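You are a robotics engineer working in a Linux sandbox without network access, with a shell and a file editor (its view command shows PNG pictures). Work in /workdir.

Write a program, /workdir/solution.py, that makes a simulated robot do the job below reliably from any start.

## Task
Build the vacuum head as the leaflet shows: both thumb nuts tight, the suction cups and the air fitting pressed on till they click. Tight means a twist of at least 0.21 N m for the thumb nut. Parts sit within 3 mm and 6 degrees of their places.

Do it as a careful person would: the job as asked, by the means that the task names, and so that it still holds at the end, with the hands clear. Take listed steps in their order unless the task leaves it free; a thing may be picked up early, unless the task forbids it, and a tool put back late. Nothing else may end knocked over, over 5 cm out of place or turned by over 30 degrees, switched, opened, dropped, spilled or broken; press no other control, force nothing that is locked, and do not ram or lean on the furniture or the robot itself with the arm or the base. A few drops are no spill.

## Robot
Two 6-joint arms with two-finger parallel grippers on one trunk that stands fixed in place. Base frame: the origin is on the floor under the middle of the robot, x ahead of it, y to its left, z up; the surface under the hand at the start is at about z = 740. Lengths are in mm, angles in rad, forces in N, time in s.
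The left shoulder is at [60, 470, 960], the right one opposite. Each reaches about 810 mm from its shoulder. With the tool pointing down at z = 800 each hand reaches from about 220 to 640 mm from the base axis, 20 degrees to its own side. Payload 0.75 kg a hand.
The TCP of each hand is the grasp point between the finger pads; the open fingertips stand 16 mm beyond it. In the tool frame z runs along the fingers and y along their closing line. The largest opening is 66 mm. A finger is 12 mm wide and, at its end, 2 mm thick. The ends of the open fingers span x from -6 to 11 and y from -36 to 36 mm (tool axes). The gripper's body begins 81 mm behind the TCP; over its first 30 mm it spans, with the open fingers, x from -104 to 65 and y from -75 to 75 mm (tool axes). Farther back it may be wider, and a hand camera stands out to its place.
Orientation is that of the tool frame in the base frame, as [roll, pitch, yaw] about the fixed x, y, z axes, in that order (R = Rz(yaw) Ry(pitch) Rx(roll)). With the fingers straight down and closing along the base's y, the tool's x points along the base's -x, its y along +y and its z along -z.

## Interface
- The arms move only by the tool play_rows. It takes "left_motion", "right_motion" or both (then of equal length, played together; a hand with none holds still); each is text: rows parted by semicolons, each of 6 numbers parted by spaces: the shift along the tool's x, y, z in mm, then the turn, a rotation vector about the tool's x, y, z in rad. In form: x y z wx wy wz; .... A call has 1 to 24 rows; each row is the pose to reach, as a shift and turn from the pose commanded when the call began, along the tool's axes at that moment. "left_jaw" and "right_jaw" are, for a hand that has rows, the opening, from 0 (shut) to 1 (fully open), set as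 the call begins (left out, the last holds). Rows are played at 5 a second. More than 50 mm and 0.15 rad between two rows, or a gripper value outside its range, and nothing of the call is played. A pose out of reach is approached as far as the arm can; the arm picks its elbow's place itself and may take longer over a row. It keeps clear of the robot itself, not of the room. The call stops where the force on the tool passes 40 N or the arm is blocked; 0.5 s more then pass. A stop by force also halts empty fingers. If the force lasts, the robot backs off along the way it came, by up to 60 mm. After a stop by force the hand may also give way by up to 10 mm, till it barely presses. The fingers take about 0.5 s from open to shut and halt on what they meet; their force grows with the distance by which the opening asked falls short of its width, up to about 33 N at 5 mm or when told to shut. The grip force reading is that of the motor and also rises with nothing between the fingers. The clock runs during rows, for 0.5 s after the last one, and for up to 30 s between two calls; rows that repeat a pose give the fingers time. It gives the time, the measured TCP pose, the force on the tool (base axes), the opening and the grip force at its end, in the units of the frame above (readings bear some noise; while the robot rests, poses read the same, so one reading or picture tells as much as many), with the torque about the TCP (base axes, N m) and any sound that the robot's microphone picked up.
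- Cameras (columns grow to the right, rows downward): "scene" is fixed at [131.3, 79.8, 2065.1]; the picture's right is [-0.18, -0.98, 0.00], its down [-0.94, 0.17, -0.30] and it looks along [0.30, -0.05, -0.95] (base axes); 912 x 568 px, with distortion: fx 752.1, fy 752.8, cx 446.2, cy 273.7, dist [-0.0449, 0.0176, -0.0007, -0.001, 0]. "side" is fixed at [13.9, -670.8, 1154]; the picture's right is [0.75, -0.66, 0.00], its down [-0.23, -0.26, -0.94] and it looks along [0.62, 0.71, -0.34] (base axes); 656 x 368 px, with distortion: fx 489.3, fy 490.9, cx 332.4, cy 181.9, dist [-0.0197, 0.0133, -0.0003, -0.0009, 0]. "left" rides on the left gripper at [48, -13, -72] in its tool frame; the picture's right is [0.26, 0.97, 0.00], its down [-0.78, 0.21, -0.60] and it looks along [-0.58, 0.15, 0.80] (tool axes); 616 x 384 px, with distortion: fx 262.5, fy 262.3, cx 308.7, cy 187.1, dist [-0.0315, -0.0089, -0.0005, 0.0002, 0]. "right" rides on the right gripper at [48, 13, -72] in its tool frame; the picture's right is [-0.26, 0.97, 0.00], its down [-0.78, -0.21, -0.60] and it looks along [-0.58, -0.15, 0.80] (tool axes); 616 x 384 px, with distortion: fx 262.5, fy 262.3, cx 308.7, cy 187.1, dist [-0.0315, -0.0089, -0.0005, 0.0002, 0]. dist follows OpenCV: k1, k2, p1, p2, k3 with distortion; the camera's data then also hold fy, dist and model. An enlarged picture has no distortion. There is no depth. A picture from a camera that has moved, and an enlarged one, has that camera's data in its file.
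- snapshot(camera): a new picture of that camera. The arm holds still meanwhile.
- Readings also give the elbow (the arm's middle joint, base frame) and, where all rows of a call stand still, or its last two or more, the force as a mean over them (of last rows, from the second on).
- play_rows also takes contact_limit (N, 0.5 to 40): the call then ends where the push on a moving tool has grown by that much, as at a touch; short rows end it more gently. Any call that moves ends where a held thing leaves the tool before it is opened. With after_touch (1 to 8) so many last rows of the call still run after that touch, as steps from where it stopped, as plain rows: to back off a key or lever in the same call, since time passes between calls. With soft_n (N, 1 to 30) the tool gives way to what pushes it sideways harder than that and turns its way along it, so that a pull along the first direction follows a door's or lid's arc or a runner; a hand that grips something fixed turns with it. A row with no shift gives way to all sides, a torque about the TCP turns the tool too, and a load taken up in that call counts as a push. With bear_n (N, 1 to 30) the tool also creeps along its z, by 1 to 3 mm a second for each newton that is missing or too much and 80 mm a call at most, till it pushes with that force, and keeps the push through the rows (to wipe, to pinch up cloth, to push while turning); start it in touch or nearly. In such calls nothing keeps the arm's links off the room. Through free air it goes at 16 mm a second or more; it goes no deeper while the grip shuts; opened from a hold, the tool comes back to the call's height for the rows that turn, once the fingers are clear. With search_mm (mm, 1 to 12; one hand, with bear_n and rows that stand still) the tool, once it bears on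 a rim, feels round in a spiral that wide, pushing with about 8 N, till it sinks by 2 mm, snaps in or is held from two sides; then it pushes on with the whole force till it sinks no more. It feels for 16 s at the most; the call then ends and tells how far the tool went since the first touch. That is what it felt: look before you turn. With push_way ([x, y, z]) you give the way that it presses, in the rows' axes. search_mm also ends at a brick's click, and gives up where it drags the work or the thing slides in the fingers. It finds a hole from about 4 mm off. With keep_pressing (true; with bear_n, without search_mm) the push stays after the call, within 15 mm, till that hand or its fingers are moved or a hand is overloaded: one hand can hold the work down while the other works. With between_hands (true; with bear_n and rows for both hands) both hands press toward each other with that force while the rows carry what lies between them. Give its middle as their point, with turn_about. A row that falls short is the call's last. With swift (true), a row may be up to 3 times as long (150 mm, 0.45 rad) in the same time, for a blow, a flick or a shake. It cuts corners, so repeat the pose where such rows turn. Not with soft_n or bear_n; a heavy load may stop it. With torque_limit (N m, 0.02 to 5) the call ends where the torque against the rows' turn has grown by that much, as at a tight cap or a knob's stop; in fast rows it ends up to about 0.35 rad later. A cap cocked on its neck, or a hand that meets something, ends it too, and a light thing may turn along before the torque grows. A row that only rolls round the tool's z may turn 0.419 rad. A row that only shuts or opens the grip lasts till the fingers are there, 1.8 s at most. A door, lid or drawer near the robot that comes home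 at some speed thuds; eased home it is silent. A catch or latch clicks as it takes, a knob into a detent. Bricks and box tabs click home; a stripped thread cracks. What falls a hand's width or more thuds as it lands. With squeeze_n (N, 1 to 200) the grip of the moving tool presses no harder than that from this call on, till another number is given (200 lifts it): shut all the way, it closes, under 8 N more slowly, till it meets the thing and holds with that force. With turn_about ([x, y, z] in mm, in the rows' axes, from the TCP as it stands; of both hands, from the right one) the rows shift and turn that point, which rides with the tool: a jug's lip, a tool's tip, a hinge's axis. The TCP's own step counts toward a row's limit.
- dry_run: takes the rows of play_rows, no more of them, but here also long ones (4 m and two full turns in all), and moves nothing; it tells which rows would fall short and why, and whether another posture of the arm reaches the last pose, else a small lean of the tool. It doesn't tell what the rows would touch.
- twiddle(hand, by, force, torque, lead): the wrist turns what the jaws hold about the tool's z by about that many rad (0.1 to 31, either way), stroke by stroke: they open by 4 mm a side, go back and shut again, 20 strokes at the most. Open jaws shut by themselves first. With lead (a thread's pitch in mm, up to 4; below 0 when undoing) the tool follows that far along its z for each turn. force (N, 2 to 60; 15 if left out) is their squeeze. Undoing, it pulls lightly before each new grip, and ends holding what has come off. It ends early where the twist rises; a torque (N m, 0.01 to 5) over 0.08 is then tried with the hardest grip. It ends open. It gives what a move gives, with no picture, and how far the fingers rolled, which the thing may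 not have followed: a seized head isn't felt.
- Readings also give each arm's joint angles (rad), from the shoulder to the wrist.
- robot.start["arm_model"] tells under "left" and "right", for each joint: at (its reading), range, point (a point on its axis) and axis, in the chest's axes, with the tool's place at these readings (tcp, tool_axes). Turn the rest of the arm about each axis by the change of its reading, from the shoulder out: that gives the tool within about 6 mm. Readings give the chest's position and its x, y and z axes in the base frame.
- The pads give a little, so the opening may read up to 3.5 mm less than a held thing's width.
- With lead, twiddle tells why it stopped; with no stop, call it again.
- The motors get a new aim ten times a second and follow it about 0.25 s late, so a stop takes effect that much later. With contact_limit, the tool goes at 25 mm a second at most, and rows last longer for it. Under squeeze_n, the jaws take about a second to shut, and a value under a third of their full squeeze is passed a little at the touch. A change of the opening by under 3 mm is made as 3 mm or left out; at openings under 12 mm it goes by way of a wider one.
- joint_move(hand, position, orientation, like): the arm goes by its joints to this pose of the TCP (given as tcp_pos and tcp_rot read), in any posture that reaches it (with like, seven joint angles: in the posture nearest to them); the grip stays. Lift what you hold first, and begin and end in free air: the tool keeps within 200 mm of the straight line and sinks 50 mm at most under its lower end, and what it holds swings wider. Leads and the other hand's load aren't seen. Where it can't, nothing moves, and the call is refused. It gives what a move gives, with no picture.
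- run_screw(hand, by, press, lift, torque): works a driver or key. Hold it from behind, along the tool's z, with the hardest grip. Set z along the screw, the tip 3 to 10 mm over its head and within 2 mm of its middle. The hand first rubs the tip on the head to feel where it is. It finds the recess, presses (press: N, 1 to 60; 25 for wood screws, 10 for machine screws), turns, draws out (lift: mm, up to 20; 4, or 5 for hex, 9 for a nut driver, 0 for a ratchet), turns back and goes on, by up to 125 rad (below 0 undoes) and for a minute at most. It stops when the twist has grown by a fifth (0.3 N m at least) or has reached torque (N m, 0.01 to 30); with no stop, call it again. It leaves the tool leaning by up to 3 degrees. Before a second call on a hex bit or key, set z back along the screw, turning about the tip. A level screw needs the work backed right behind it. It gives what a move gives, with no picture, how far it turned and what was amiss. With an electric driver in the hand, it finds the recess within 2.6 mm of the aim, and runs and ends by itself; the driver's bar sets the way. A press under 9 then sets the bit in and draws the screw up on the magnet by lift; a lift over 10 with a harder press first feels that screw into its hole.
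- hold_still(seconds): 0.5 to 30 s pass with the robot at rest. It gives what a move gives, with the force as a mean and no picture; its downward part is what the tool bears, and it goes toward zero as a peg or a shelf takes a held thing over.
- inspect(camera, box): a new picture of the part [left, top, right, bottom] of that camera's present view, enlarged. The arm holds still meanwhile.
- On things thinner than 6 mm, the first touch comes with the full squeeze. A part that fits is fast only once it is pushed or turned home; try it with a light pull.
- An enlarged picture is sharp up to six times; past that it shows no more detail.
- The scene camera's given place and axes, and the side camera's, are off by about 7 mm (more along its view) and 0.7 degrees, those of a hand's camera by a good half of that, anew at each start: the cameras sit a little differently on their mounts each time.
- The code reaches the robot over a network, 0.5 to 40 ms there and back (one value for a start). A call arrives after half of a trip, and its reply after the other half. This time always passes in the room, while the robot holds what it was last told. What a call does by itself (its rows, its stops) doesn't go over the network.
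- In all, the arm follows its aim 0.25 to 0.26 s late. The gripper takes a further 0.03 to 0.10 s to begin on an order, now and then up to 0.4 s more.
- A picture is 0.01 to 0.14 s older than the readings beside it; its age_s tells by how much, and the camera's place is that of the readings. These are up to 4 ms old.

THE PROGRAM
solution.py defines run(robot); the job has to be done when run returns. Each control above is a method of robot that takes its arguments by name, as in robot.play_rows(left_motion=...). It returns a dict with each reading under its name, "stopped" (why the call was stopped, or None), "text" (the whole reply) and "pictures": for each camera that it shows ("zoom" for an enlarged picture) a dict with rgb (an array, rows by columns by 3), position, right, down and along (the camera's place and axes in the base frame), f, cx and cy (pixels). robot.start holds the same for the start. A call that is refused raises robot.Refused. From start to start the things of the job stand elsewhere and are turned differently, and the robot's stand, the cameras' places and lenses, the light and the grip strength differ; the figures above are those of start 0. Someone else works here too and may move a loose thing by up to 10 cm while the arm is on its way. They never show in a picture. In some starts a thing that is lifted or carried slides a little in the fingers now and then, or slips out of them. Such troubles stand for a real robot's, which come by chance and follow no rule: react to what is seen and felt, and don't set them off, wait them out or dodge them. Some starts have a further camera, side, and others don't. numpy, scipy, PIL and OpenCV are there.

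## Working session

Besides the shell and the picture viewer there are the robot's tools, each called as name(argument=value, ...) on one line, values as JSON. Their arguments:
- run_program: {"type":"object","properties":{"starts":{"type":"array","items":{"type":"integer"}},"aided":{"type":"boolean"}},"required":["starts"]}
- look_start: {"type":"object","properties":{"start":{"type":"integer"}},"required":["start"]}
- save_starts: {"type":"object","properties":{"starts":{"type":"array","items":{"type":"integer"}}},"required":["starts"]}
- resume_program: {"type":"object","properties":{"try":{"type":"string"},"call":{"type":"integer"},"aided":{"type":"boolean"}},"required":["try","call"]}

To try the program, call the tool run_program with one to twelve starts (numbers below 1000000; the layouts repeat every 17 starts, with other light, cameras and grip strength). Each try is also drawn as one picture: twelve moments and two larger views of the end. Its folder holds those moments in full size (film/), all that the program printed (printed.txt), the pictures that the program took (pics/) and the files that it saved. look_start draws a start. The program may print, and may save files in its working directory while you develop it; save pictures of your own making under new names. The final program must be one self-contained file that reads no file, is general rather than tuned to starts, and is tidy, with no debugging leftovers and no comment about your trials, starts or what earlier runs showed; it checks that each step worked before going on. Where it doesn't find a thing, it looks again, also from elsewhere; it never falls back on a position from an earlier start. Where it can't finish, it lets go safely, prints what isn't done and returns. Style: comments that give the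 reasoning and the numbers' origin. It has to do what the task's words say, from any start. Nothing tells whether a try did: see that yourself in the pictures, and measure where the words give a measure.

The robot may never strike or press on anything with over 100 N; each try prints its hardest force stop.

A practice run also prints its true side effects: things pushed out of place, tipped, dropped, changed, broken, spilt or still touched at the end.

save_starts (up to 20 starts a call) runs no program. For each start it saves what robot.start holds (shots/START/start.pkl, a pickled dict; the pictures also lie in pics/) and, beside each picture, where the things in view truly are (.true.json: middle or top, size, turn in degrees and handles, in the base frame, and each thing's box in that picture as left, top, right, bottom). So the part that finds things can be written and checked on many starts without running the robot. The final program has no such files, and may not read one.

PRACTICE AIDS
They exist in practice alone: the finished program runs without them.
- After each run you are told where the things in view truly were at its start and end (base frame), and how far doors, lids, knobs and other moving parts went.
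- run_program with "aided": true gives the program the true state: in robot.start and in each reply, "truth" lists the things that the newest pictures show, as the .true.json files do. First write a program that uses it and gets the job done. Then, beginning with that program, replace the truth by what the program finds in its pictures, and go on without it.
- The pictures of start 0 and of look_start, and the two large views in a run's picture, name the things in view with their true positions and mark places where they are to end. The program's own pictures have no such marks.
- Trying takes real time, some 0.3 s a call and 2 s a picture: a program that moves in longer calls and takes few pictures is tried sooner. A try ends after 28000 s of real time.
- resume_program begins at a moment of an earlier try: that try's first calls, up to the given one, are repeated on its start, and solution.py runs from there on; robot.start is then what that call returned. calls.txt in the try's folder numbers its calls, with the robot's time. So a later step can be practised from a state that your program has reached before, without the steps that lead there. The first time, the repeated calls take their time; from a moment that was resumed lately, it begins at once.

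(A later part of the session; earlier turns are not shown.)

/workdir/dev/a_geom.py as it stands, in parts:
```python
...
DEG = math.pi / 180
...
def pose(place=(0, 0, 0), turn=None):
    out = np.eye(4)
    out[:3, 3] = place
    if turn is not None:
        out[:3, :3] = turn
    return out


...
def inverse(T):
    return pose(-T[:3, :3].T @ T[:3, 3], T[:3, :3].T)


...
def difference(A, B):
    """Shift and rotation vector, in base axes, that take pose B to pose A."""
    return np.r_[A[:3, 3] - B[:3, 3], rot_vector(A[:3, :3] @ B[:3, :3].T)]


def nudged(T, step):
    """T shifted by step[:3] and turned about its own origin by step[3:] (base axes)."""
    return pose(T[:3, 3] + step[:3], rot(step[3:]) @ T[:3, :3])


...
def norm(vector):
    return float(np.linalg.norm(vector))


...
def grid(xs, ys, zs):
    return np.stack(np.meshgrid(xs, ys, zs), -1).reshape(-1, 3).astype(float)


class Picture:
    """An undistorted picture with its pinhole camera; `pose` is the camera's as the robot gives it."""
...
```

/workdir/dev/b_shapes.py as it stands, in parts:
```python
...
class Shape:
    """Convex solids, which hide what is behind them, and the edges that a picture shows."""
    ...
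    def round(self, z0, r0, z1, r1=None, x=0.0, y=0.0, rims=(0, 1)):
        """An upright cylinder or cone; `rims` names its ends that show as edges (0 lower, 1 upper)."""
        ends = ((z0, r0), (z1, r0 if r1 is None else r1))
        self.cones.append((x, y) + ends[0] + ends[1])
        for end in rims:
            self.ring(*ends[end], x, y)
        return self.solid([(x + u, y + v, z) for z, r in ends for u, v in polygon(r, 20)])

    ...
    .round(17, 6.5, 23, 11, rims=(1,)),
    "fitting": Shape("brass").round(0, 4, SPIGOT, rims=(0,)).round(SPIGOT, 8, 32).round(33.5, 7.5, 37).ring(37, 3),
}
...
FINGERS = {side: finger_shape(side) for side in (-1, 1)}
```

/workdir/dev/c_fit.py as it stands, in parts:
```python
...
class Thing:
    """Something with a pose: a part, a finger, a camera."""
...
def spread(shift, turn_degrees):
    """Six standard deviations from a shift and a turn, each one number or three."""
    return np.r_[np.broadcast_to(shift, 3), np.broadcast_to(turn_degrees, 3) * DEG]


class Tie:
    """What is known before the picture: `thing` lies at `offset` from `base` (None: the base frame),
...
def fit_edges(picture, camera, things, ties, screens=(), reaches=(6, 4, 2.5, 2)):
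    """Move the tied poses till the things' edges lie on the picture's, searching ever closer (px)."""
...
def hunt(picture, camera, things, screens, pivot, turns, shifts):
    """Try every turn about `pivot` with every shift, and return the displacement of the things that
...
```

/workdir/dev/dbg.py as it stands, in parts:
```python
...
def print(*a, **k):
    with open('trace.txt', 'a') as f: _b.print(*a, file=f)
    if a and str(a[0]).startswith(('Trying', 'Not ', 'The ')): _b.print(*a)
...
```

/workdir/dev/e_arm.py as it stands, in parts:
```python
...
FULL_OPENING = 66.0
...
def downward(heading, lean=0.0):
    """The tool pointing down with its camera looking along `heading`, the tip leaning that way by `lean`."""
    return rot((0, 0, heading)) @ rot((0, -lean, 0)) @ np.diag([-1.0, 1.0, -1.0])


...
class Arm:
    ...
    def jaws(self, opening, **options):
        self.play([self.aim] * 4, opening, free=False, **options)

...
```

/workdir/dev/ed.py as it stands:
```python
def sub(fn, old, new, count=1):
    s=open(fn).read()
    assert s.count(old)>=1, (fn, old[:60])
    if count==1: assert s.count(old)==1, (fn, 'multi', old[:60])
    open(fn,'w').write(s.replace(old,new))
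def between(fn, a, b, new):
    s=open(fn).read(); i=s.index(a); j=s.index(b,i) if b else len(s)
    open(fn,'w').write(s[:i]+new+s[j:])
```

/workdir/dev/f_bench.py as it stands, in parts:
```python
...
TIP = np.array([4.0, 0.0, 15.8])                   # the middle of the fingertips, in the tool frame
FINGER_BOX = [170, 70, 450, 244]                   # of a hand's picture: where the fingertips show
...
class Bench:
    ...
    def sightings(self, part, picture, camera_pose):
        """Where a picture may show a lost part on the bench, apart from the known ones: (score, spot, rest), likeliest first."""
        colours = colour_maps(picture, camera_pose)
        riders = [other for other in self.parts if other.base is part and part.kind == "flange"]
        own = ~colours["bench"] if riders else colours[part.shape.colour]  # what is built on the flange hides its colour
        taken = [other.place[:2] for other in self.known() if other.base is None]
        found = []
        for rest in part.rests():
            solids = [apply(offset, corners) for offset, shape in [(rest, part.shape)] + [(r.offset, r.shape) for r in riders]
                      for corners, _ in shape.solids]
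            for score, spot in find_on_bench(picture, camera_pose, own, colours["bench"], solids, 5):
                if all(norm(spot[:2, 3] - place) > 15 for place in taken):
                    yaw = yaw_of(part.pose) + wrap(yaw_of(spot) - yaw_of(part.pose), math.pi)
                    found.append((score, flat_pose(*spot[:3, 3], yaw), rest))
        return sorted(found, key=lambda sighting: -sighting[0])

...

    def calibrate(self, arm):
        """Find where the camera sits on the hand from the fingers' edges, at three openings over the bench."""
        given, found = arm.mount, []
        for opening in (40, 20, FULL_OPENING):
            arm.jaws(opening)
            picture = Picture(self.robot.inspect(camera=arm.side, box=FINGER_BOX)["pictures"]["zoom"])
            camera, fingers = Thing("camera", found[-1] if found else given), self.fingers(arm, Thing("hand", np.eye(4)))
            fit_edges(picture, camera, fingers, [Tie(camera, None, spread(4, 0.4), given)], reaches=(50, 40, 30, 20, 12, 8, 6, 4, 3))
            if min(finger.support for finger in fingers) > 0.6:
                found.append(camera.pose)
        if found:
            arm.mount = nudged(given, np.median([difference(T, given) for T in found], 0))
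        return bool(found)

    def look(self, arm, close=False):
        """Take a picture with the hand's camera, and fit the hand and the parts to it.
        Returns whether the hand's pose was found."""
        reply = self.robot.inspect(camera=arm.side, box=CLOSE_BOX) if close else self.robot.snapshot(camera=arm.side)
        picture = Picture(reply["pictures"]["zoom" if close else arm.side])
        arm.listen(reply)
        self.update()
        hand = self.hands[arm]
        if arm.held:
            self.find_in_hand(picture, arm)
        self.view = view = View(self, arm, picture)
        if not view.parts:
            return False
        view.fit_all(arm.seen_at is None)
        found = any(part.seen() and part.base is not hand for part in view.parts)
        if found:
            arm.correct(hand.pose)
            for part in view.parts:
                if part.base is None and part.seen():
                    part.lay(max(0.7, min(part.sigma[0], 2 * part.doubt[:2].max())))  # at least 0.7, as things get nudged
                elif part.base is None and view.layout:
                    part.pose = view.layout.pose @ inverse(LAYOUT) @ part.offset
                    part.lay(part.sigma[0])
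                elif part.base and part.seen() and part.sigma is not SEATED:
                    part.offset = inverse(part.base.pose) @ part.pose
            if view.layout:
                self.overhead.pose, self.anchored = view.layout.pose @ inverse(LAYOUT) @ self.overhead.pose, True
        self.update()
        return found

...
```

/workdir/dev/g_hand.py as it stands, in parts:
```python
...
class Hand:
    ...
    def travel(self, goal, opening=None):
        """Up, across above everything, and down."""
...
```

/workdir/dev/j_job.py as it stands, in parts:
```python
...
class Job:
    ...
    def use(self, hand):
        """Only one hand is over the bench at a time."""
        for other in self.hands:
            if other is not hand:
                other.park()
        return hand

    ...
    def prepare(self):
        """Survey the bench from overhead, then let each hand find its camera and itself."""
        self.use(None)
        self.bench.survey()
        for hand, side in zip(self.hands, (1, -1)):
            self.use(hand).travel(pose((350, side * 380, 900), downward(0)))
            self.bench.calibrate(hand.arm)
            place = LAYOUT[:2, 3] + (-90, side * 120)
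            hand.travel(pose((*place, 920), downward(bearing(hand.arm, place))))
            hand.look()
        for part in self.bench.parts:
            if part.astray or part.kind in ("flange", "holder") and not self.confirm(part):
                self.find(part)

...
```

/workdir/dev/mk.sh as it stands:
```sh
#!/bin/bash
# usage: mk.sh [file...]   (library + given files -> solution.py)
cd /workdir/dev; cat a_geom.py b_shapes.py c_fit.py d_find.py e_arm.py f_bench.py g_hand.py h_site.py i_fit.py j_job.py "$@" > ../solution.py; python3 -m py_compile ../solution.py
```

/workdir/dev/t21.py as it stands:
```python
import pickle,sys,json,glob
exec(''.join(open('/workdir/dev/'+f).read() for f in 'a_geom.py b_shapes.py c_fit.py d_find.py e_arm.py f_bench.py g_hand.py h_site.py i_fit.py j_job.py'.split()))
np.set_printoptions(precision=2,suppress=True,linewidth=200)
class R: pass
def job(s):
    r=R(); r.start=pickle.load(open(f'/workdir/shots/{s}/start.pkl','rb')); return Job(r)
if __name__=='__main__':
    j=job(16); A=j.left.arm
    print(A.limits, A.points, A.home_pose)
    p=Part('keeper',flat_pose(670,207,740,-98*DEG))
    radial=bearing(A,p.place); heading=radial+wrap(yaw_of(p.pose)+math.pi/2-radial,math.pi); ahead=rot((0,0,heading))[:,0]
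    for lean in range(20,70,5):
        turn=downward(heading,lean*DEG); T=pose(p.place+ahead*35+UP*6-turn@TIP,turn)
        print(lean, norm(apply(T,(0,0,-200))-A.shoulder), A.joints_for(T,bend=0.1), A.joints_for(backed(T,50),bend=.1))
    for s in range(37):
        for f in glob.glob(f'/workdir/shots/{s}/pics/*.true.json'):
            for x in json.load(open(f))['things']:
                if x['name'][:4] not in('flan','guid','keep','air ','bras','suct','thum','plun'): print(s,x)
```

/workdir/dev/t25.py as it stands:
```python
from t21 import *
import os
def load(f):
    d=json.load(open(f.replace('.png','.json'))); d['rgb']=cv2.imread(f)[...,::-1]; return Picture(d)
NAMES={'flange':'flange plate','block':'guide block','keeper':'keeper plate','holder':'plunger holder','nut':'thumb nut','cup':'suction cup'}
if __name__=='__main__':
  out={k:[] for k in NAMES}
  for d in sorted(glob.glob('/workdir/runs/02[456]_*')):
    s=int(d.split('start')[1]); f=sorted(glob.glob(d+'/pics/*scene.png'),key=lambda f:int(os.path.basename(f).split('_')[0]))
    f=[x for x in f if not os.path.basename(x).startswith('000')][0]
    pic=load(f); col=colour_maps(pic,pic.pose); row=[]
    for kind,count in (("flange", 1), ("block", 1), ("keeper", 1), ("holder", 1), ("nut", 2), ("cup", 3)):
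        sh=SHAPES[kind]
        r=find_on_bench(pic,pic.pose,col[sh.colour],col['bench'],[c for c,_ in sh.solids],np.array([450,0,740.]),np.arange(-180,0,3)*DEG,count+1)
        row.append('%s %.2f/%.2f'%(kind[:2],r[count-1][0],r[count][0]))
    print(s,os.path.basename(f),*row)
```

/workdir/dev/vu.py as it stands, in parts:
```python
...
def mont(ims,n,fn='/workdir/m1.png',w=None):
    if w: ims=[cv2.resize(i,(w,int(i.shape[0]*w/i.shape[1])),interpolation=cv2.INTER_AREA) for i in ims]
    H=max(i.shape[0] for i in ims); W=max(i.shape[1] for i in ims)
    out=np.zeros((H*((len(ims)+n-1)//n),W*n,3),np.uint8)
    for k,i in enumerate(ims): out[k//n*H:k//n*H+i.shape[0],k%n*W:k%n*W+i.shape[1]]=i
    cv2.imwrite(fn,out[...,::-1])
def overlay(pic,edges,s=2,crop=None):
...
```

View /workdir/m1.png

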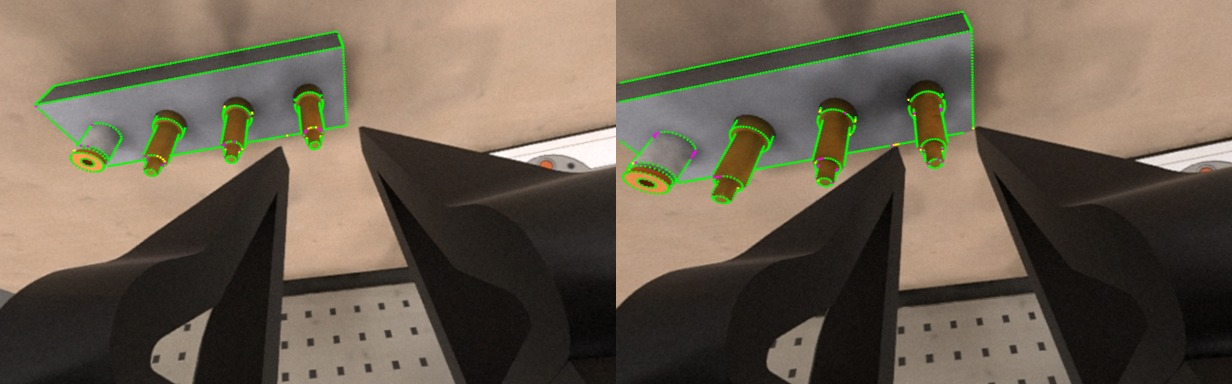

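```bash
cd /workdir; ls runs/028_start42/pics | head -30 | tr '\n' ' '; cat dev/t10.py; cat dev/vu.py | head -44
```

```text
000_left.json 000_left.png 000_right.json 000_right.png 000_scene.json 000_scene.png 000_side.json 000_side.png 008_scene.json 008_scene.png 013_zoom.json 013_zoom.png 015_zoom.json 015_zoom.png 018_zoom.json 018_zoom.png 021_left.json 021_left.png 030_zoom.json 030_zoom.png 032_zoom.json 032_zoom.png 035_zoom.json 035_zoom.png 038_right.json 038_right.png 047_left.json 047_left.png 048_left.json 048_left.png import sys,time; sys.path.insert(0,'dev')
from vu import *; G=lib('a_geom','b_shapes','c_fit','d_find'); globals().update(G)
np.set_printoptions(precision=1,suppress=True,linewidth=200)
MM=pickle.load(open('dev/mounts.pkl','rb')); OUT={}; ims=[]
for i in CAL:
    L,st=load(f'008_start{i}'); P=[l for l in L if 'pic' in l]
    th=true_things(i,G); hol=[t for t in th if t.kind=='holder'][0]
    def ties(s): return [Tie(t,hol,spread((.4,.4,.02),(.3,.3,.1))) if t.kind in('plunger','fitting') else Tie(t,None,spread((s,s,.02),(.01,.01,5 if t.kind=='nut' else s/2))) for t in th]
    pic=Picture(P[0]['pic']); cam=Thing('cam',pic.pose); tt=[Tie(cam,None,spread(15,1))]+ties(.4)
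    align_roughly(pic,cam,th,[],tt,2); fit_edges(pic,cam,th,tt)
    for h in('left','right'):
        M0,M=MM[i,h]; E=np.eye(4); OUT[i,h]=[]
        for k,l in enumerate([l for l in P if l['tag']=='view' and l['h']==h]):
            pic=Picture(l['pic']); Tr=pic.pose@inverse(M0); cam=Thing('cam',Tr@M); t0=time.time()
            fing=[Thing('finger',Tr@pose((0,s*33,0)),FINGERS[s]) for s in(-1,1)]
            tt=[Tie(cam,None,spread(8,4))]+ties(.3)
            sc=align_roughly(pic,cam,th,fing,tt,9)
            fing=[Thing('finger',cam.pose@inverse(M)@pose((0,s*33,0)),FINGERS[s]) for s in(-1,1)]
            e=fit_edges(pic,cam,th,tt,fing,reaches=(8,6,4,2.5,2))
            Tt=cam.pose@inverse(M); d=difference(Tt,Tr); OUT[i,h].append((Tr,Tt,l['r'][h+'_joint angles'],cam.doubt))
            if i in(2,21): print(i,h,k,d[:3],d[3:]/DEG,'doubt',cam.doubt[:3],cam.doubt[3:]/DEG,' '.join('%s%.1f/%.1f'%(t.kind[0],v,t.support) for t,v in sc.items() if v<.5 or t.support<.7),'%.1fs'%(time.time()-t0))
            if i==21 and k in(0,2,4): ims.append(overlay(pic,e,1))
    OUT[i,'st']={k:v for k,v in st.items() if k!='pictures'}
pickle.dump(OUT,open('dev/views.pkl','wb')); mont(ims,3)
import pickle,cv2,numpy as np
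def load(run): return pickle.load(open(f'/workdir/runs/{run}/log.pkl','rb'))
def mont(ims,n,fn='/workdir/m1.png',w=None):
    if w: ims=[cv2.resize(i,(w,int(i.shape[0]*w/i.shape[1])),interpolation=cv2.INTER_AREA) for i in ims]
    H=max(i.shape[0] for i in ims); W=max(i.shape[1] for i in ims)
    out=np.zeros((H*((len(ims)+n-1)//n),W*n,3),np.uint8)
    for k,i in enumerate(ims): out[k//n*H:k//n*H+i.shape[0],k%n*W:k%n*W+i.shape[1]]=i
    cv2.imwrite(fn,out[...,::-1])
def overlay(pic,edges,s=2,crop=None):
    im=cv2.resize(np.clip(pic.rgb,0,255).astype(np.uint8),None,fx=s,fy=s,interpolation=cv2.INTER_CUBIC)
    if edges is not None:
        m=edges.misses()
        for p,t,e in zip(edges.pixels,edges.trust,m):
            c=(255,0,255) if t==0 else (0,255,0) if abs(e)<1 else (255,255,0)
            cv2.circle(im,tuple(np.round(((p+.5)*s-.5)*16).astype(int)),12,c,-1,cv2.LINE_AA,4)
    if crop: im=im[crop[1]*s:crop[3]*s,crop[0]*s:crop[2]*s]
    return im
def lib(*names):
    src=''.join(open(f'/workdir/dev/{n}.py').read() for n in names)
    g={}; exec(compile(src,'lib','exec'),g); return g
import json
KIND={'flange plate':'flange','guide block':'block','keeper plate':'keeper','brass plunger':'plunger','suction cup':'cup','thumb nut':'nut','air fitting':'fitting','plunger holder':'holder'}
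def truth(i):
    s=pickle.load(open(f'/workdir/shots/{i}/start.pkl','rb')); T={}
    for c in s['pictures']:
        for t in json.load(open(f'/workdir/shots/{i}/pics/000_{c}.true.json'))['things']:
            if t['name'] in KIND: T[(t['name'],tuple(t['centre']))]=(KIND[t['name']],t['centre'][0],t['centre'][1],t['foot_top_z'][0],np.radians(t['yaw']))
    return s,list(T.values())
CAL=[2,5,7,10,13,16,21,28]
def true_things(i,g):
    s,T=truth(i)
    if not any(t[0]=='holder' for t in T):
        pl=[t for t in T if t[0] in('plunger','fitting')]; T.append(('holder',np.mean([t[1] for t in pl]),np.mean([t[2] for t in pl]),740,pl[0][4]))
    return [g['Thing'](t[0],g['flat_pose'](*t[1:])) for t in T]

def plot(series,w=480,h=300,title=''):
    im=np.full((h,w,3),255,np.uint8); X=np.concatenate([np.asarray(s[0],float) for s in series]); Y=np.concatenate([np.asarray(s[1],float) for s in series])
    x0,x1,y0,y1=X.min(),X.max()+1e-9,Y.min(),Y.max()+1e-9
    cols=[(200,0,0),(0,0,220),(0,150,0),(200,120,0),(150,0,150),(0,150,150)]
    for k,(x,y) in enumerate(series):
        P=np.c_[10+(np.asarray(x)-x0)/(x1-x0)*(w-20),h-10-(np.asarray(y)-y0)/(y1-y0)*(h-30)].astype(int)
        cv2.polylines(im,[P],False,cols[k%6],1,cv2.LINE_AA)
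        for p in P: cv2.circle(im,tuple(map(int,p)),2,cols[k%6],-1)
    cv2.putText(im,'%s x %.1f..%.1f y %.1f..%.1f'%(title,x0,x1,y0,y1),(5,14),0,.45,(0,0,0),1,cv2.LINE_AA); cv2.rectangle(im,(0,0),(w-1,h-1),(0,0,0)); return im
```

```bash
cd /workdir/dev; cat > t26.py <<'P'
# replay of the finger calibration on saved runs
from t25 import *
from vu import overlay, mont
def cal_sets(d):
    fs=sorted(glob.glob(d+'/pics/*_zoom.png'),key=lambda f:int(os.path.basename(f).split('_')[0]))[:6]
    return {'left':fs[:3],'right':fs[3:6]}
def given(d,side):
    r=R(); s=int(d.split('start')[1])
    return None
NOM={}
def nominal(side):
    if side not in NOM:
        j=job(0); NOM[side]=(j.left if side=='left' else j.right).arm.mount
    return NOM[side]
if __name__=='__main__':
    d=glob.glob('/workdir/runs/'+sys.argv[1]+'*')[0]; ims=[]
    for side,fs in cal_sets(d).items():
        g=nominal(side); found=[]
        for f,w in zip(fs,(40,20,66)):
            pic=load(f); cam=Thing('camera',found[-1] if found else g); fing=[Thing("finger", pose((0, s * w / 2, 0)), FINGERS[s]) for s in (-1, 1)]
            e=fit_edges(pic,cam,fing,[Tie(cam,None,spread(4,0.4),g)],reaches=(50, 40, 30, 20, 12, 8, 6, 4, 3))
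            dd=difference(cam.pose,g); print(side,w,dd[:3],dd[3:]/DEG,[round(x.support,2) for x in fing],[x.expected for x in fing])
            if min(x.support for x in fing)>0.6: found.append(cam.pose)
            pic.rgb=255*(np.clip(pic.rgb,0,255)/255)**0.5; ims.append(overlay(pic,e,1))
    mont(ims,3,w=520)
P
python3 t26.py 028_start42
```

```text
left 40 [-2.45  0.02  7.58] [-0.2  -0.16  0.08] [1.0, 1.0] [409, 267]
left 20 [-2.36  0.03  7.3 ] [-0.17 -0.12  0.09] [1.0, 1.0] [429, 315]
left 66 [-2.42 -0.11  7.34] [-0.24 -0.15  0.06] [0.96, 1.0] [275, 177]
right 40 [-1.91 -1.66 17.09] [ 0.24 -0.91  2.34] [0.49, 0.99] [253, 358]
right 20 [-5.72 -5.28 21.93] [-1.02  0.84  1.3 ] [0.78, 0.48] [338, 370]
right 66 [-1.6  -1.44 14.23] [-0.4   0.11  1.82] [0.68, 0.88] [155, 196]
```

View /workdir/m1.png

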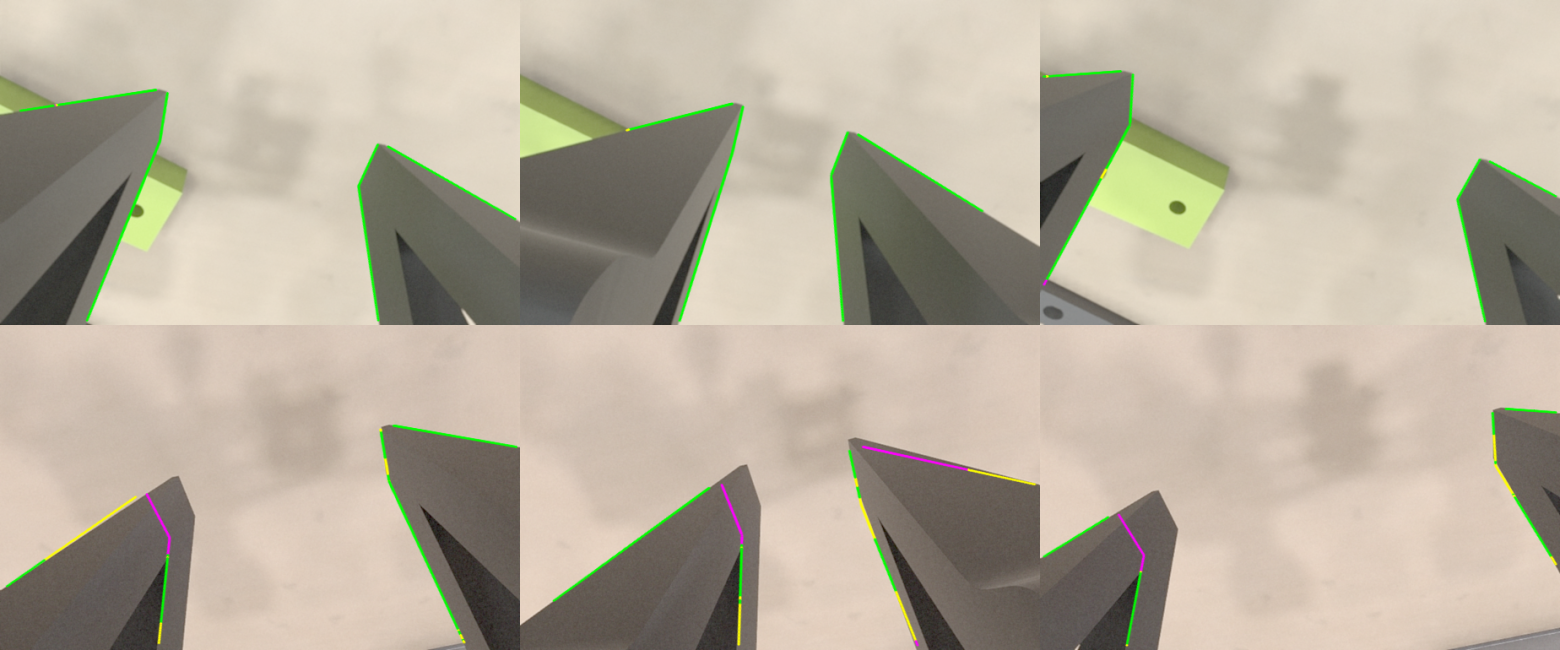

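```bash
cd /workdir/dev; cat > t27.py <<'P'
from t26 import *
import copy, time
def cal(pic,w,g,start):
    fing=[Thing("finger", pose((0, s * w / 2, 0)), FINGERS[s]) for s in (-1, 1)]
    cam=Thing('camera',start); ties=[Tie(cam,None,spread(4,0.4),g)]
    plain=copy.copy(pic); grey=cv2.GaussianBlur(pic.rgb.mean(2),(0,0),1.5)
    plain.rgb=np.dstack([np.where(grey<0.45*np.percentile(grey,75),np.float32(30),np.float32(200))]*3)
    fit_edges(plain,cam,fing,ties,reaches=(60, 50, 40, 30, 20, 12))
    fit_edges(pic,cam,fing,ties,reaches=(8, 6, 4, 3))
    return cam.pose,min(x.support for x in fing)
rng=np.random.default_rng(0)
for d in sorted(glob.glob('/workdir/runs/02[3-9]_*')):
    for side,fs in cal_sets(d).items():
        g=nominal(side); res=[]; 
        for f,w in zip(fs,(40,20,66)):
            pic=load(f); T,s=cal(pic,w,g,g); res.append((difference(T,g),s))
        D=np.array([r[0] for r in res]); m=np.median(D,0)
        # from perturbed starts
        pic=load(fs[0]); ok=0
        for k in range(6):
            T,s=cal(pic,40,g,nudged(g,m+np.r_[rng.normal(0,5,3),0,0,0])); ok+=norm((difference(T,g)-m)[:3])<1
        print(os.path.basename(d),side[0],m[:3].round(1),'spread %.1f'%np.ptp(D[:,:3],axis=0).max(),[round(r[1],2) for r in res],ok)
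P
python3 t27.py
```

```text
023_start3 l [ 5.3  1.5 -4.8] spread 0.4 [0.98, 1.0, 0.95] 5
023_start3 r [ 3.5 -0.2 -3.6] spread 0.2 [1.0, 1.0, 1.0] 6
024_start0 l [ 1.3 -0.7  0.8] spread 0.8 [1.0, 1.0, 1.0] 5
024_start0 r [-0.9  4.2  0.3] spread 0.8 [1.0, 0.84, 1.0] 5
024_start4 l [ 2.5  1.1 -2. ] spread 0.7 [0.99, 1.0, 0.99] 6
024_start4 r [-3.   1.4  3. ] spread 0.7 [1.0, 1.0, 1.0] 6
024_start7 l [ 4.3  3.  -2.3] spread 0.6 [0.99, 0.99, 0.99] 6
024_start7 r [ 0.1  3.7 -6. ] spread 0.7 [1.0, 1.0, 1.0] 5
025_start10 l [ 1.9 -2.  -3.2] spread 0.5 [1.0, 1.0, 0.99] 5
025_start10 r [0.8 1.4 5.4] spread 0.7 [1.0, 1.0, 1.0] 6
025_start12 l [ 5.  -1.7  0.4] spread 0.7 [0.99, 1.0, 0.99] 6
025_start12 r [2.8 0.5 0.9] spread 0.7 [1.0, 1.0, 1.0] 6
025_start16 l [ 3.8 -4.7 -4.4] spread 0.5 [1.0, 1.0, 1.0] 6
025_start16 r [-3.4 -3.5  5.1] spread 0.4 [1.0, 1.0, 1.0] 4
025_start5 l [-0.1 -1.3  2.6] spread 0.4 [1.0, 1.0, 0.97] 6
025_start5 r [-0.5 -3.3  4.5] spread 0.7 [1.0, 1.0, 1.0] 6
025_start6 l [0.9 0.6 4.1] spread 0.4 [1.0, 1.0, 1.0] 5
025_start6 r [-1.8  0.5  6.7] spread 0.4 [1.0, 1.0, 1.0] 6
025_start8 l [-3.5  1.1  6.3] spread 0.6 [1.0, 1.0, 1.0] 3
025_start8 r [-1.7  1.3 -1.4] spread 0.3 [1.0, 1.0, 1.0] 6
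026_start10 l [ 1.9 -2.  -3.2] spread 4.0 [1.0, 0.82, 0.99] 5
026_start10 r [0.8 1.3 5.4] spread 0.7 [1.0, 1.0, 1.0] 6
026_start11 l [-2.4  0.   6.8] spread 0.4 [0.98, 0.98, 0.98] 4
026_start11 r [ 0.3 -0.7  1.3] spread 0.4 [1.0, 1.0, 1.0] 5
026_start14 l [ 1.3 -1.5 -4.7] spread 0.6 [1.0, 0.99, 1.0] 5
026_start14 r [ 3.3  1.4 -4.3] spread 0.6 [1.0, 1.0, 1.0] 6
026_start15 l [-5.4 -2.7  0.2] spread 3.2 [1.0, 0.82, 0.99] 5
026_start15 r [ 4.1  3.7 -4.4] spread 0.7 [1.0, 0.99, 1.0] 6
026_start16 l [ 3.8 -4.7 -4.4] spread 0.5 [1.0, 1.0, 1.0] 6
026_start16 r [-3.4 -3.5  5.1] spread 0.4 [1.0, 1.0, 1.0] 6
026_start18 l [ 3.   0.9 -2. ] spread 0.6 [0.99, 1.0, 1.0] 6
026_start18 r [ 7.  -0.9 -3.9] spread 0.4 [1.0, 1.0, 1.0] 6
026_start19 l [-2.9 -2.5  2.5] spread 3.2 [1.0, 0.81, 1.0] 6
026_start19 r [ 2.5 -1.1  2.6] spread 0.5 [1.0, 1.0, 1.0] 6
026_start30 l [-3.7  4.7  1.6] spread 10.7 [0.99, 1.0, 0.37] 5
026_start30 r [ 6.4  2.1 -4.1] spread 0.2 [1.0, 1.0, 1.0] 6
026_start6 l [0.9 0.6 4.1] spread 0.4 [1.0, 1.0, 1.0] 6
026_start6 r [-1.8  0.5  6.7] spread 0.4 [1.0, 1.0, 1.0] 6
026_start9 l [ 0.2 -1.2 -2.1] spread 0.5 [0.98, 1.0, 0.99] 6
026_start9 r [ 0.7  0.3 -2.3] spread 0.5 [1.0, 1.0, 1.0] 6
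027_start10 l [ 1.9 -2.  -3.2] spread 4.0 [1.0, 0.81, 1.0] 6
027_start10 r [0.8 1.3 5.4] spread 0.7 [1.0, 1.0, 1.0] 6
027_start11 l [-2.4  0.   6.8] spread 0.4 [0.98, 0.99, 1.0] 5
027_start11 r [ 0.3 -0.7  1.3] spread 0.4 [1.0, 1.0, 1.0] 5
027_start14 l [ 1.3 -1.5 -4.7] spread 0.6 [1.0, 0.99, 0.99] 6
027_start14 r [ 3.3  1.4 -4.3] spread 0.6 [1.0, 1.0, 1.0] 6
028_start40 l [1.2 2.2 3. ] spread 0.5 [1.0, 1.0, 1.0] 6
028_start40 r [-1.9  1.5 -0.5] spread 0.6 [1.0, 1.0, 1.0] 6
028_start41 l [1.4 4.3 4. ] spread 0.8 [0.99, 0.99, 0.99] 6
028_start41 r [ 1.2 -0.7 -6.1] spread 0.4 [0.99, 1.0, 1.0] 6
028_start42 l [-2.4  0.   7.3] spread 0.3 [1.0, 1.0, 0.96] 6
028_start42 r [ 3.3 -5.2  2.7] spread 0.4 [1.0, 1.0, 1.0] 6
028_start43 l [ 9.5  0.1 -6.5] spread 0.6 [0.97, 1.0, 0.97] 6
028_start43 r [2.5 1.  2.5] spread 0.6 [1.0, 1.0, 1.0] 6
```

```bash
cd /workdir/dev; python3 - <<'P'
from ed import *
between('t27.py',"    plain=copy","    return cam.pose","""    steps=np.arange(-12,12.1,1.5)
    cam.pose=inverse(hunt(pic,cam,fing,[],TIP,np.zeros((1,3)),grid(steps,steps,steps)))@start
    fit_edges(pic,cam,fing,ties,reaches=(16, 12, 8, 6, 4, 3))
""")
sub('t27.py',"print(os.path.basename(d),side[0]","if ok<6 or min(r[1] for r in res)<.93 or np.ptp(D[:,:3],axis=0).max()>0.9 or '42' in d: print(os.path.basename(d),side[0]")
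P
time python3 t27.py
```

```text
024_start0 r [-0.9  4.2  0.3] spread 0.8 [1.0, 0.89, 1.0] 6
025_start16 r [-3.4 -3.5  5.1] spread 0.4 [1.0, 1.0, 1.0] 5
025_start6 l [0.9 0.6 4.1] spread 0.4 [1.0, 1.0, 1.0] 5
026_start15 l [-5.4 -2.8  0. ] spread 0.7 [1.0, 1.0, 0.99] 5
026_start30 l [-3.7  4.7  1.6] spread 8.7 [0.99, 1.0, 0.23] 6
027_start11 l [-2.4  0.   6.8] spread 0.4 [0.98, 0.99, 1.0] 5
028_start42 l [-2.4  0.   7.3] spread 0.3 [1.0, 1.0, 0.96] 6
028_start42 r [ 3.3 -5.2  2.7] spread 0.4 [1.0, 1.0, 1.0] 6
028_start43 l [ 9.5  0.1 -6.5] spread 0.6 [0.97, 1.0, 0.97] 5
real	1m23.406s
user	1m16.168s
sys	0m7.349s
```

```bash
cd /workdir/dev; python3 - <<'P'
from ed import *
between('f_bench.py','    def calibrate(self, arm):','    def look(self','''    def calibrate(self, arm):
        """Find where the camera sits on the hand from the fingers' edges, at three openings over the bench.
        It is off by 4 mm or so, at times by 10. Returns whether it was found."""
        given, found, steps = arm.mount, [], np.arange(-13.5, 13.6, 1.5)
        for opening in (40, 20, FULL_OPENING):
            arm.jaws(opening)
            picture = Picture(self.robot.inspect(camera=arm.side, box=FINGER_BOX)["pictures"]["zoom"])
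            camera, fingers = Thing("camera", given), self.fingers(arm, Thing("hand", np.eye(4)))
            camera.pose = inverse(hunt(picture, camera, fingers, [], TIP, np.zeros((1, 3)), grid(steps, steps, steps))) @ given
            fit_edges(picture, camera, fingers, [Tie(camera, None, spread(4, 0.4), given)], reaches=(16, 12, 8, 6, 4, 3))
            if min(finger.support for finger in fingers) > 0.9:  # a fit to the fingers' cut-outs gets up to 0.8
                found.append(camera.pose)
        if found:
            arm.mount = nudged(given, np.median([difference(T, given) for T in found], 0))
        return bool(found)

''')
sub('j_job.py','''            self.use(hand).travel(pose((350, side * 380, 900), downward(0)))
            self.bench.calibrate(hand.arm)
''','''            for x, y in ((350, 380), (290, 450), (300, 80)):
                self.use(hand).travel(pose((x, side * y, 900), downward(0)))
                if self.bench.calibrate(hand.arm):
                    break
''')
sub('b_shapes.py','"fitting": Shape("brass").round','"fitting": Shape().round')
sub('f_bench.py','''        own = ~colours["bench"] if riders else colours[part.shape.colour]  # what is built on the flange hides its colour
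''','''        # What is built on the flange hides its colour.
        own = colours[part.shape.colour] if part.shape.colour and not riders else ~colours["bench"]
''')
P
./mk.sh dbg.py; cd ..; f=$(find runs/028_start41 -name trace.txt); sed -n 1,26p $f | cut -c1-170; f=$(find runs/028_start43 -name trace.txt); awk '/== nut/{c++} c==1' $f | cut -c1-190 | head -36
```

```text
   sightings flange ['0.97 [486.   8.]', '0.50 [ 594. -292.]', '0.33 [568. 292.]']
   sightings block ['0.94 [476. 250.]', '0.51 [474. 248.] edge', '0.37 [504. 164.]']
   sightings keeper ['0.93 [560. 288.]', '0.74 [556. 288.] edge', '0.44 [768. 398.] edge']
   sightings holder ['0.76 [ 592. -288.]', '0.28 [ 612. -376.]', '0.28 [742. 454.]']
   sightings nut ['0.97 [ 552. -156.]', '0.94 [ 450. -172.]', '0.13 [200. 262.]']
   sightings nut ['0.94 [ 450. -172.]', '0.13 [200. 262.]', '0.13 [ 788. -514.]']
   sightings cup ['0.84 [ 446. -358.]', '0.83 [ 468. -228.]', '0.83 [ 422. -222.]']
   sightings cup ['0.83 [ 468. -228.]', '0.83 [ 422. -222.]', '0.17 [ 454. -372.]']
   sightings cup ['0.83 [ 422. -222.]', '0.17 [ 454. -372.]', '0.15 [ 460. -214.]']
  L1 l t=33 0.3s  corr [-0.2 -0.6  4.4] [-4.7 -0.8  1.4] fl0.5/216 bl0.6/169 ke0.7/103 ho0.5/52 nu0.9/43 nu1.0/42 cu1.0/41 pl0.8/25 pl0.4/11 
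  L2 r t=54 0.2s  corr [ 4.4 -6.3  1. ] [ 0.9  1.  -1.3] fl1.0/427 bl1.0/104 ke1.0/161 ho0.9/186 nu1.0/63 cu1.0/55 cu1.0/41 pl0.9/40 pl0.9/40 
  L3 l t=69 0.8s  corr [-0.4 -4.1  0.2] [-0.2  0.4 -0. ] fl0.5/270 ho0.5/21 nu0.9/58 nu1.0/29 cu1.0/38 pl0.4/18 pl0.3/13 
   confirm flange False [  0.   0. 740.] -66
   sightings flange ['0.97 [490.  18.]', '0.25 [ 736. -112.]', '0.23 [736. 264.]']
  L4 l t=87 0.8s  corr [ 0.1 -0.4 -2.6] [0.2 0.2 0. ] fl0.9/499 ho0.8/159 nu0.9/55 nu1.0/22 cu1.0/32 pl0.9/40 pl0.8/30 pl0.7/26 
   choose flange 0.91 [487.07  31.92 740.  ]
  L5 l t=87 0.2s  corr [ 0.1 -0.3 -0.1] [ 0.1 -0.1  0. ] fl1.0/526 ho0.9/174 nu0.9/55 nu1.0/22 cu1.0/33 pl0.9/40 pl0.9/35 pl0.9/34 
   confirm flange True [486.97  32.22 740.  ] -66
   find flange True [486.97  32.22 740.  ] -66
  L6 r t=103 0.7s  corr [0.  1.8 0.8] [0.1 0.2 0.1] ho0.9/673 nu0.9/59 pl0.9/76 pl0.9/88 pl0.9/88 fi0.9/93 
   choose holder 0.94 [ 591.32 -272.6   740.  ]
  L7 r t=103 0.2s  corr [0.  0.  0.3] [ 0. -0. -0.] ho0.9/662 nu0.9/60 pl0.9/73 pl0.9/87 pl0.9/85 fi0.9/93 
   confirm holder True [ 591.11 -272.74  740.  ] -79
== block [ 0.  0. 12.] t=103
  L8 l t=120 0.2s  corr [ 0.5  0.8 -1.6] [ 0.3 -0.6 -0.1] fl0.9/630 ho0.9/103 nu1.0/66 pl0.8/44 pl1.0/14 
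  L9 l t=122 0.5s  corr [ 0.3 -2.6 -0.2] [ 0.3 -0.1  0. ] fl0.9/861 ho0.9/81 nu1.0/69 pl0.9/42 
== nut [-78.   0.  46.] t=715
  L116 r t=730 0.3s  corr [-0.4 -2.  -0.1] [-0.1  0.2  0.1] ho1.0/145 nu1.0/110 nu1.0/28 cu1.0/97 cu1.0/73 
  L117 r t=732 0.1s  corr [ 0.2 -0.1 -0.3] [ 0.1 -0.2  0. ] ho1.0/109 nu1.0/179 cu1.0/128 cu1.0/122 
   gripped nut by right w 26.5 lean 0
  L118 r t=735 0.1s  corr [-0.3 -0.2 -0.8] [-0.   0.1 -0. ] ho1.0/37 nu1.0/212 cu1.0/121 cu0.9/60 
   heading 0
  L119 r t=744 0.2s  corr [-0.7  2.5 -0.8] [-0.3 -0.1 -0.1] fl0.9/742 bl0.9/251 ke0.8/235 nu0.9/207 nu1.0/69 held [ 2.96 -0.06 17.89] [ 0.83 -0.07]
  L120 r t=745 0.3s  corr [-0.1  0.   1.6] [0.1 0.2 0. ] fl0.9/1099 bl1.0/417 ke0.9/280 nu1.0/401 held [ 2.97  0.03 17.69] [0.68 0.07]
  L121 r t=749 0.3s  corr [ 0.  -0.   0.1] [0.1 0.2 0. ] fl0.9/1097 bl1.0/439 ke1.0/268 nu1.0/403 held [ 3.    0.02 17.66] [0.65 0.09]
   hover: t 750 lift 14.9 (rim 10) err [-0.1 -0.2 -0.2] tilt 1.1 F [-1.9 -2.4  0. ] w 26.5
  L122 r t=759 0.3s  corr [ 0.  -0.   0.2] [ 0.   0.1 -0. ] fl0.9/1064 bl1.0/434 ke1.0/264 nu1.0/392 held [ 3.    0.04 17.65] [0.63 0.04]
   caught False: t 759 lift 12.6 (rim 10) err [-0.7 -1.9 -0.2] tilt 1.6 F [-1.5 -3.9  5.3] w 26.2
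   searched
  L123 r t=776 0.9s  corr [ 0.  -0.   0.7] [-0.1 -0.1 -0. ] fl0.7/903 bl0.8/335 ke1.0/273 nu0.7/290 held [ 3.25 -0.41 17.18] [0.3  1.81]
   seen: t 776 lift 9.3 (rim 10) err [0.7 0.4 0.1] tilt 1.9 F [2.1 5.4 4.1] w 25.2
   caught False: t 776 lift 9.3 (rim 10) err [0.7 0.4 0.1] tilt 1.9 F [2.1 5.4 4.1] w 25.2
  L124 r t=778 0.9s  corr [ 0.2  0.1 -1.1] [-0.1  0.3 -0. ] fl0.8/932 bl1.0/413 ke1.0/194 nu0.7/279 held [ 3.19 -0.6  17.21] [0.69 2.87]
   seen: t 778 lift 8.0 (rim 10) err [-0.4  1.1 -0.4] tilt 2.2 F [ 2.5  7.7 -3.8] w 25.2
  L125 r t=785 0.4s  corr [ 0.3  0.3 -0.3] [ 0.1  0.  -0.1] fl0.9/980 bl1.0/418 ke1.0/177 nu0.7/283 held [ 3.42 -0.66 17.57] [-1.44  3.24]
   seen: t 785 lift 8.8 (rim 10) err [-0.9  0.4  0. ] tilt 1.5 F [  3.7   5.1 -12.6] w 25.2
   hover: t 791 lift 13.0 (rim 10) err [-0.2  1.5  0.1] tilt 0.9 F [  3.9   4.6 -12.6] w 25.2
  L126 r t=794 0.5s  corr [ 0.  -0.   0.2] [ 0.  -0.4 -0. ] fl0.8/994 bl0.8/355 ke1.0/351 nu0.7/276 held [ 3.65 -0.6  18.09] [-2.98  2.89]
   caught False: t 794 lift 10.4 (rim 10) err [ 0.3  0.5 -0.2] tilt 1.5 F [-1.3 -0.3 -8. ] w 25.2
   searched
  L127 r t=812 0.9s  corr [-0.1 -0.1  1.6] [-0.1 -0.1  0. ] fl0.8/968 bl0.9/386 ke1.0/321 nu0.7/270 held [ 3.55 -0.63 18.03] [-3.55  3.31]
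   seen: t 812 lift 8.8 (rim 10) err [ 0.9 -0.1  0.1] tilt 0.4 F [-3.8 -7.9  8. ] w 25.2
   caught True: t 812 lift 8.8 (rim 10) err [ 0.9 -0.1  0.1] tilt 0.4 F [-3.8 -7.9  8. ] w 25.2
   attached nut at [-78.    0.   54.8] support 0.73/270; flange [334.16  -7.72] -7.8
  L128 r t=822 0.2s  corr [-0.7  0.1  0.6] [ 0.2 -0.  -0.1] fl0.9/921 bl1.0/217 ke0.9/292 nu1.0/114 nu0.9/40 pl0.9/31 pl1.0/33 pl0.9/31 
  L129 r t=822 0.2s  corr [ 0.  -0.  -0.5] [ 0. -0. -0.] fl1.0/1287 bl1.0/271 ke1.0/402 nu1.0/184 pl0.9/69 pl1.0/73 pl1.0/81 
   choose nut 0.99 [-78.12  -0.21  53.85]
   gap nut 7.8
  L130 r t=826 0.2s  corr [ 0.7  0.3 -1.2] [ 0.  -0.  -0.1] fl0.9/928 bl1.0/301 ke0.8/214 nu1.0/139 nu1.0/68 
  L131 r t=828 0.3s  corr [ 0.1 -0.1  0.1] [-0.1  0.2 -0. ] fl0.9/1655 bl1.0/466 ke1.0/346 nu1.0/348 
  L132 r t=830 0.2s  corr [-0.   0.  -0.1] [-0.  -0.1  0. ] fl0.8/1369 bl0.9/435 ke0.7/215 nu1.0/398 
   centre 2.0 nut [-78.13  -0.05  53.8 ] yaw -1 err [ 0.  -0.8 -0.9 -0.   0.4] flange [332.88  -7.69] -7.9
```

```bash
cd /workdir; d=$(dirname $(find runs/028_start41 -name trace.txt)); python3 - $d <<'P'
import cv2,sys,pickle,numpy as np
np.set_printoptions(precision=3,suppress=True,linewidth=200)
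d=sys.argv[1]
cv2.imwrite('m1.png',np.vstack([np.hstack([cv2.imread(d+'/L001.jpg'),cv2.imread(d+'/L003.jpg')])]))
p=pickle.load(open(d+'/L001.pkl','rb')); print(p['mount'])
P
for r in runs/02[78]_*; do f=$(find $r -name trace.txt); grep -m2 "^  L[12] " $f | cut -c1-140; done
```

```text
[[  0.264  -0.778  -0.571  49.539]
 [  0.965   0.21    0.16   -8.862]
 [ -0.004  -0.592   0.806 -68.816]
 [  0.      0.      0.      1.   ]]
  L1 l t=31 0.3s  corr [-0.4 -1.5 -1.9] [ 0.6 -1.8  0.1] fl0.5/199 bl0.5/69 ke1.0/127 ho0.6/59 nu1.0/47 cu1.0/21 cu0.9/17 pl0.8/31 pl0.4/12 
  L2 r t=52 0.3s  corr [-0.3 -1.2 -0.3] [-0.8  1.8  0.3] fl1.0/346 ke1.0/163 ho0.9/201 nu1.0/11 cu1.0/57 cu1.0/55 cu1.0/50 pl0.9/45 pl0.9/44
  L1 l t=32 0.4s  corr [ 0.4 -0.5 -0.2] [ 1.8 -0.6 -0.5] fl0.9/409 bl0.6/39 ke0.9/172 ho0.5/62 cu1.0/46 cu0.9/48 pl0.9/32 pl0.2/6 pl0.1/3 
  L2 r t=53 0.3s  corr [-3.1  5.3  2.2] [ 1.7 -0.6  1.9] fl0.9/390 ke1.0/165 ho0.9/189 nu1.0/44 cu1.0/63 cu0.9/54 pl0.9/26 pl0.9/38 fi1.0/26
  L1 l t=32 0.4s  corr [0.4 0.1 0.6] [-4.2  1.3  3.4] fl1.0/390 bl0.6/152 ke1.0/113 ho0.5/53 cu1.0/42 pl0.8/29 pl0.3/10 
  L2 r t=53 0.3s  corr [1.  2.4 1.6] [ 0.5  1.9 -3.1] fl1.0/408 bl1.0/54 ke1.0/159 ho0.9/184 nu1.0/69 nu1.0/36 cu1.0/52 cu1.0/53 pl0.8/36 fi
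  L1 l t=33 0.3s  corr [ 0.2 -0.   0. ] [-1.4 -0.9  1.2] fl0.9/363 bl1.0/260 ke1.0/121 ho0.9/233 cu1.0/32 pl0.8/32 pl0.9/34 pl0.8/29 fi0.9/1
  L2 r t=54 0.2s  corr [0.5 8.6 1.7] [ 1.5  0.6 -5.4] fl0.9/360 bl1.0/106 ke1.0/162 ho1.0/132 nu1.0/25 nu1.0/59 cu1.0/11 cu1.0/57 cu1.0/55 f
  L1 l t=33 0.3s  corr [-0.2 -0.6  4.4] [-4.7 -0.8  1.4] fl0.5/216 bl0.6/169 ke0.7/103 ho0.5/52 nu0.9/43 nu1.0/42 cu1.0/41 pl0.8/25 pl0.4/11
  L2 r t=54 0.2s  corr [ 4.4 -6.3  1. ] [ 0.9  1.  -1.3] fl1.0/427 bl1.0/104 ke1.0/161 ho0.9/186 nu1.0/63 cu1.0/55 cu1.0/41 pl0.9/40 pl0.9/4
  L1 l t=32 0.3s  corr [ 0.4  0.2 -0.4] [ 0.4  1.7 -0.2] fl0.9/391 bl0.9/258 ke0.9/168 ho0.8/197 nu1.0/45 cu1.0/40 cu0.9/27 cu1.0/49 pl0.8/2
  L2 r t=53 0.2s  corr [-4.8  0.8 12.6] [ 0.4 -2.6  2. ] fl0.9/369 bl1.0/57 ke1.0/98 ho0.9/188 nu0.8/22 cu1.0/59 cu1.0/58 cu1.0/57 pl0.8/37 
  L1 l t=32 0.3s  corr [0.8 0.7 1. ] [-2.1  1.5  1.7] fl0.4/161 bl1.0/208 ke1.0/177 ho0.5/58 pl0.9/30 pl0.2/7 pl0.1/3 
  L2 r t=53 0.2s  corr [0.2 2.6 1. ] [ 0.3 -1.2  3. ] fl0.9/381 bl1.0/54 ke1.0/167 ho0.9/203 nu1.0/68 cu1.0/59 cu1.0/57 pl0.9/42 pl0.9/38 pl
```

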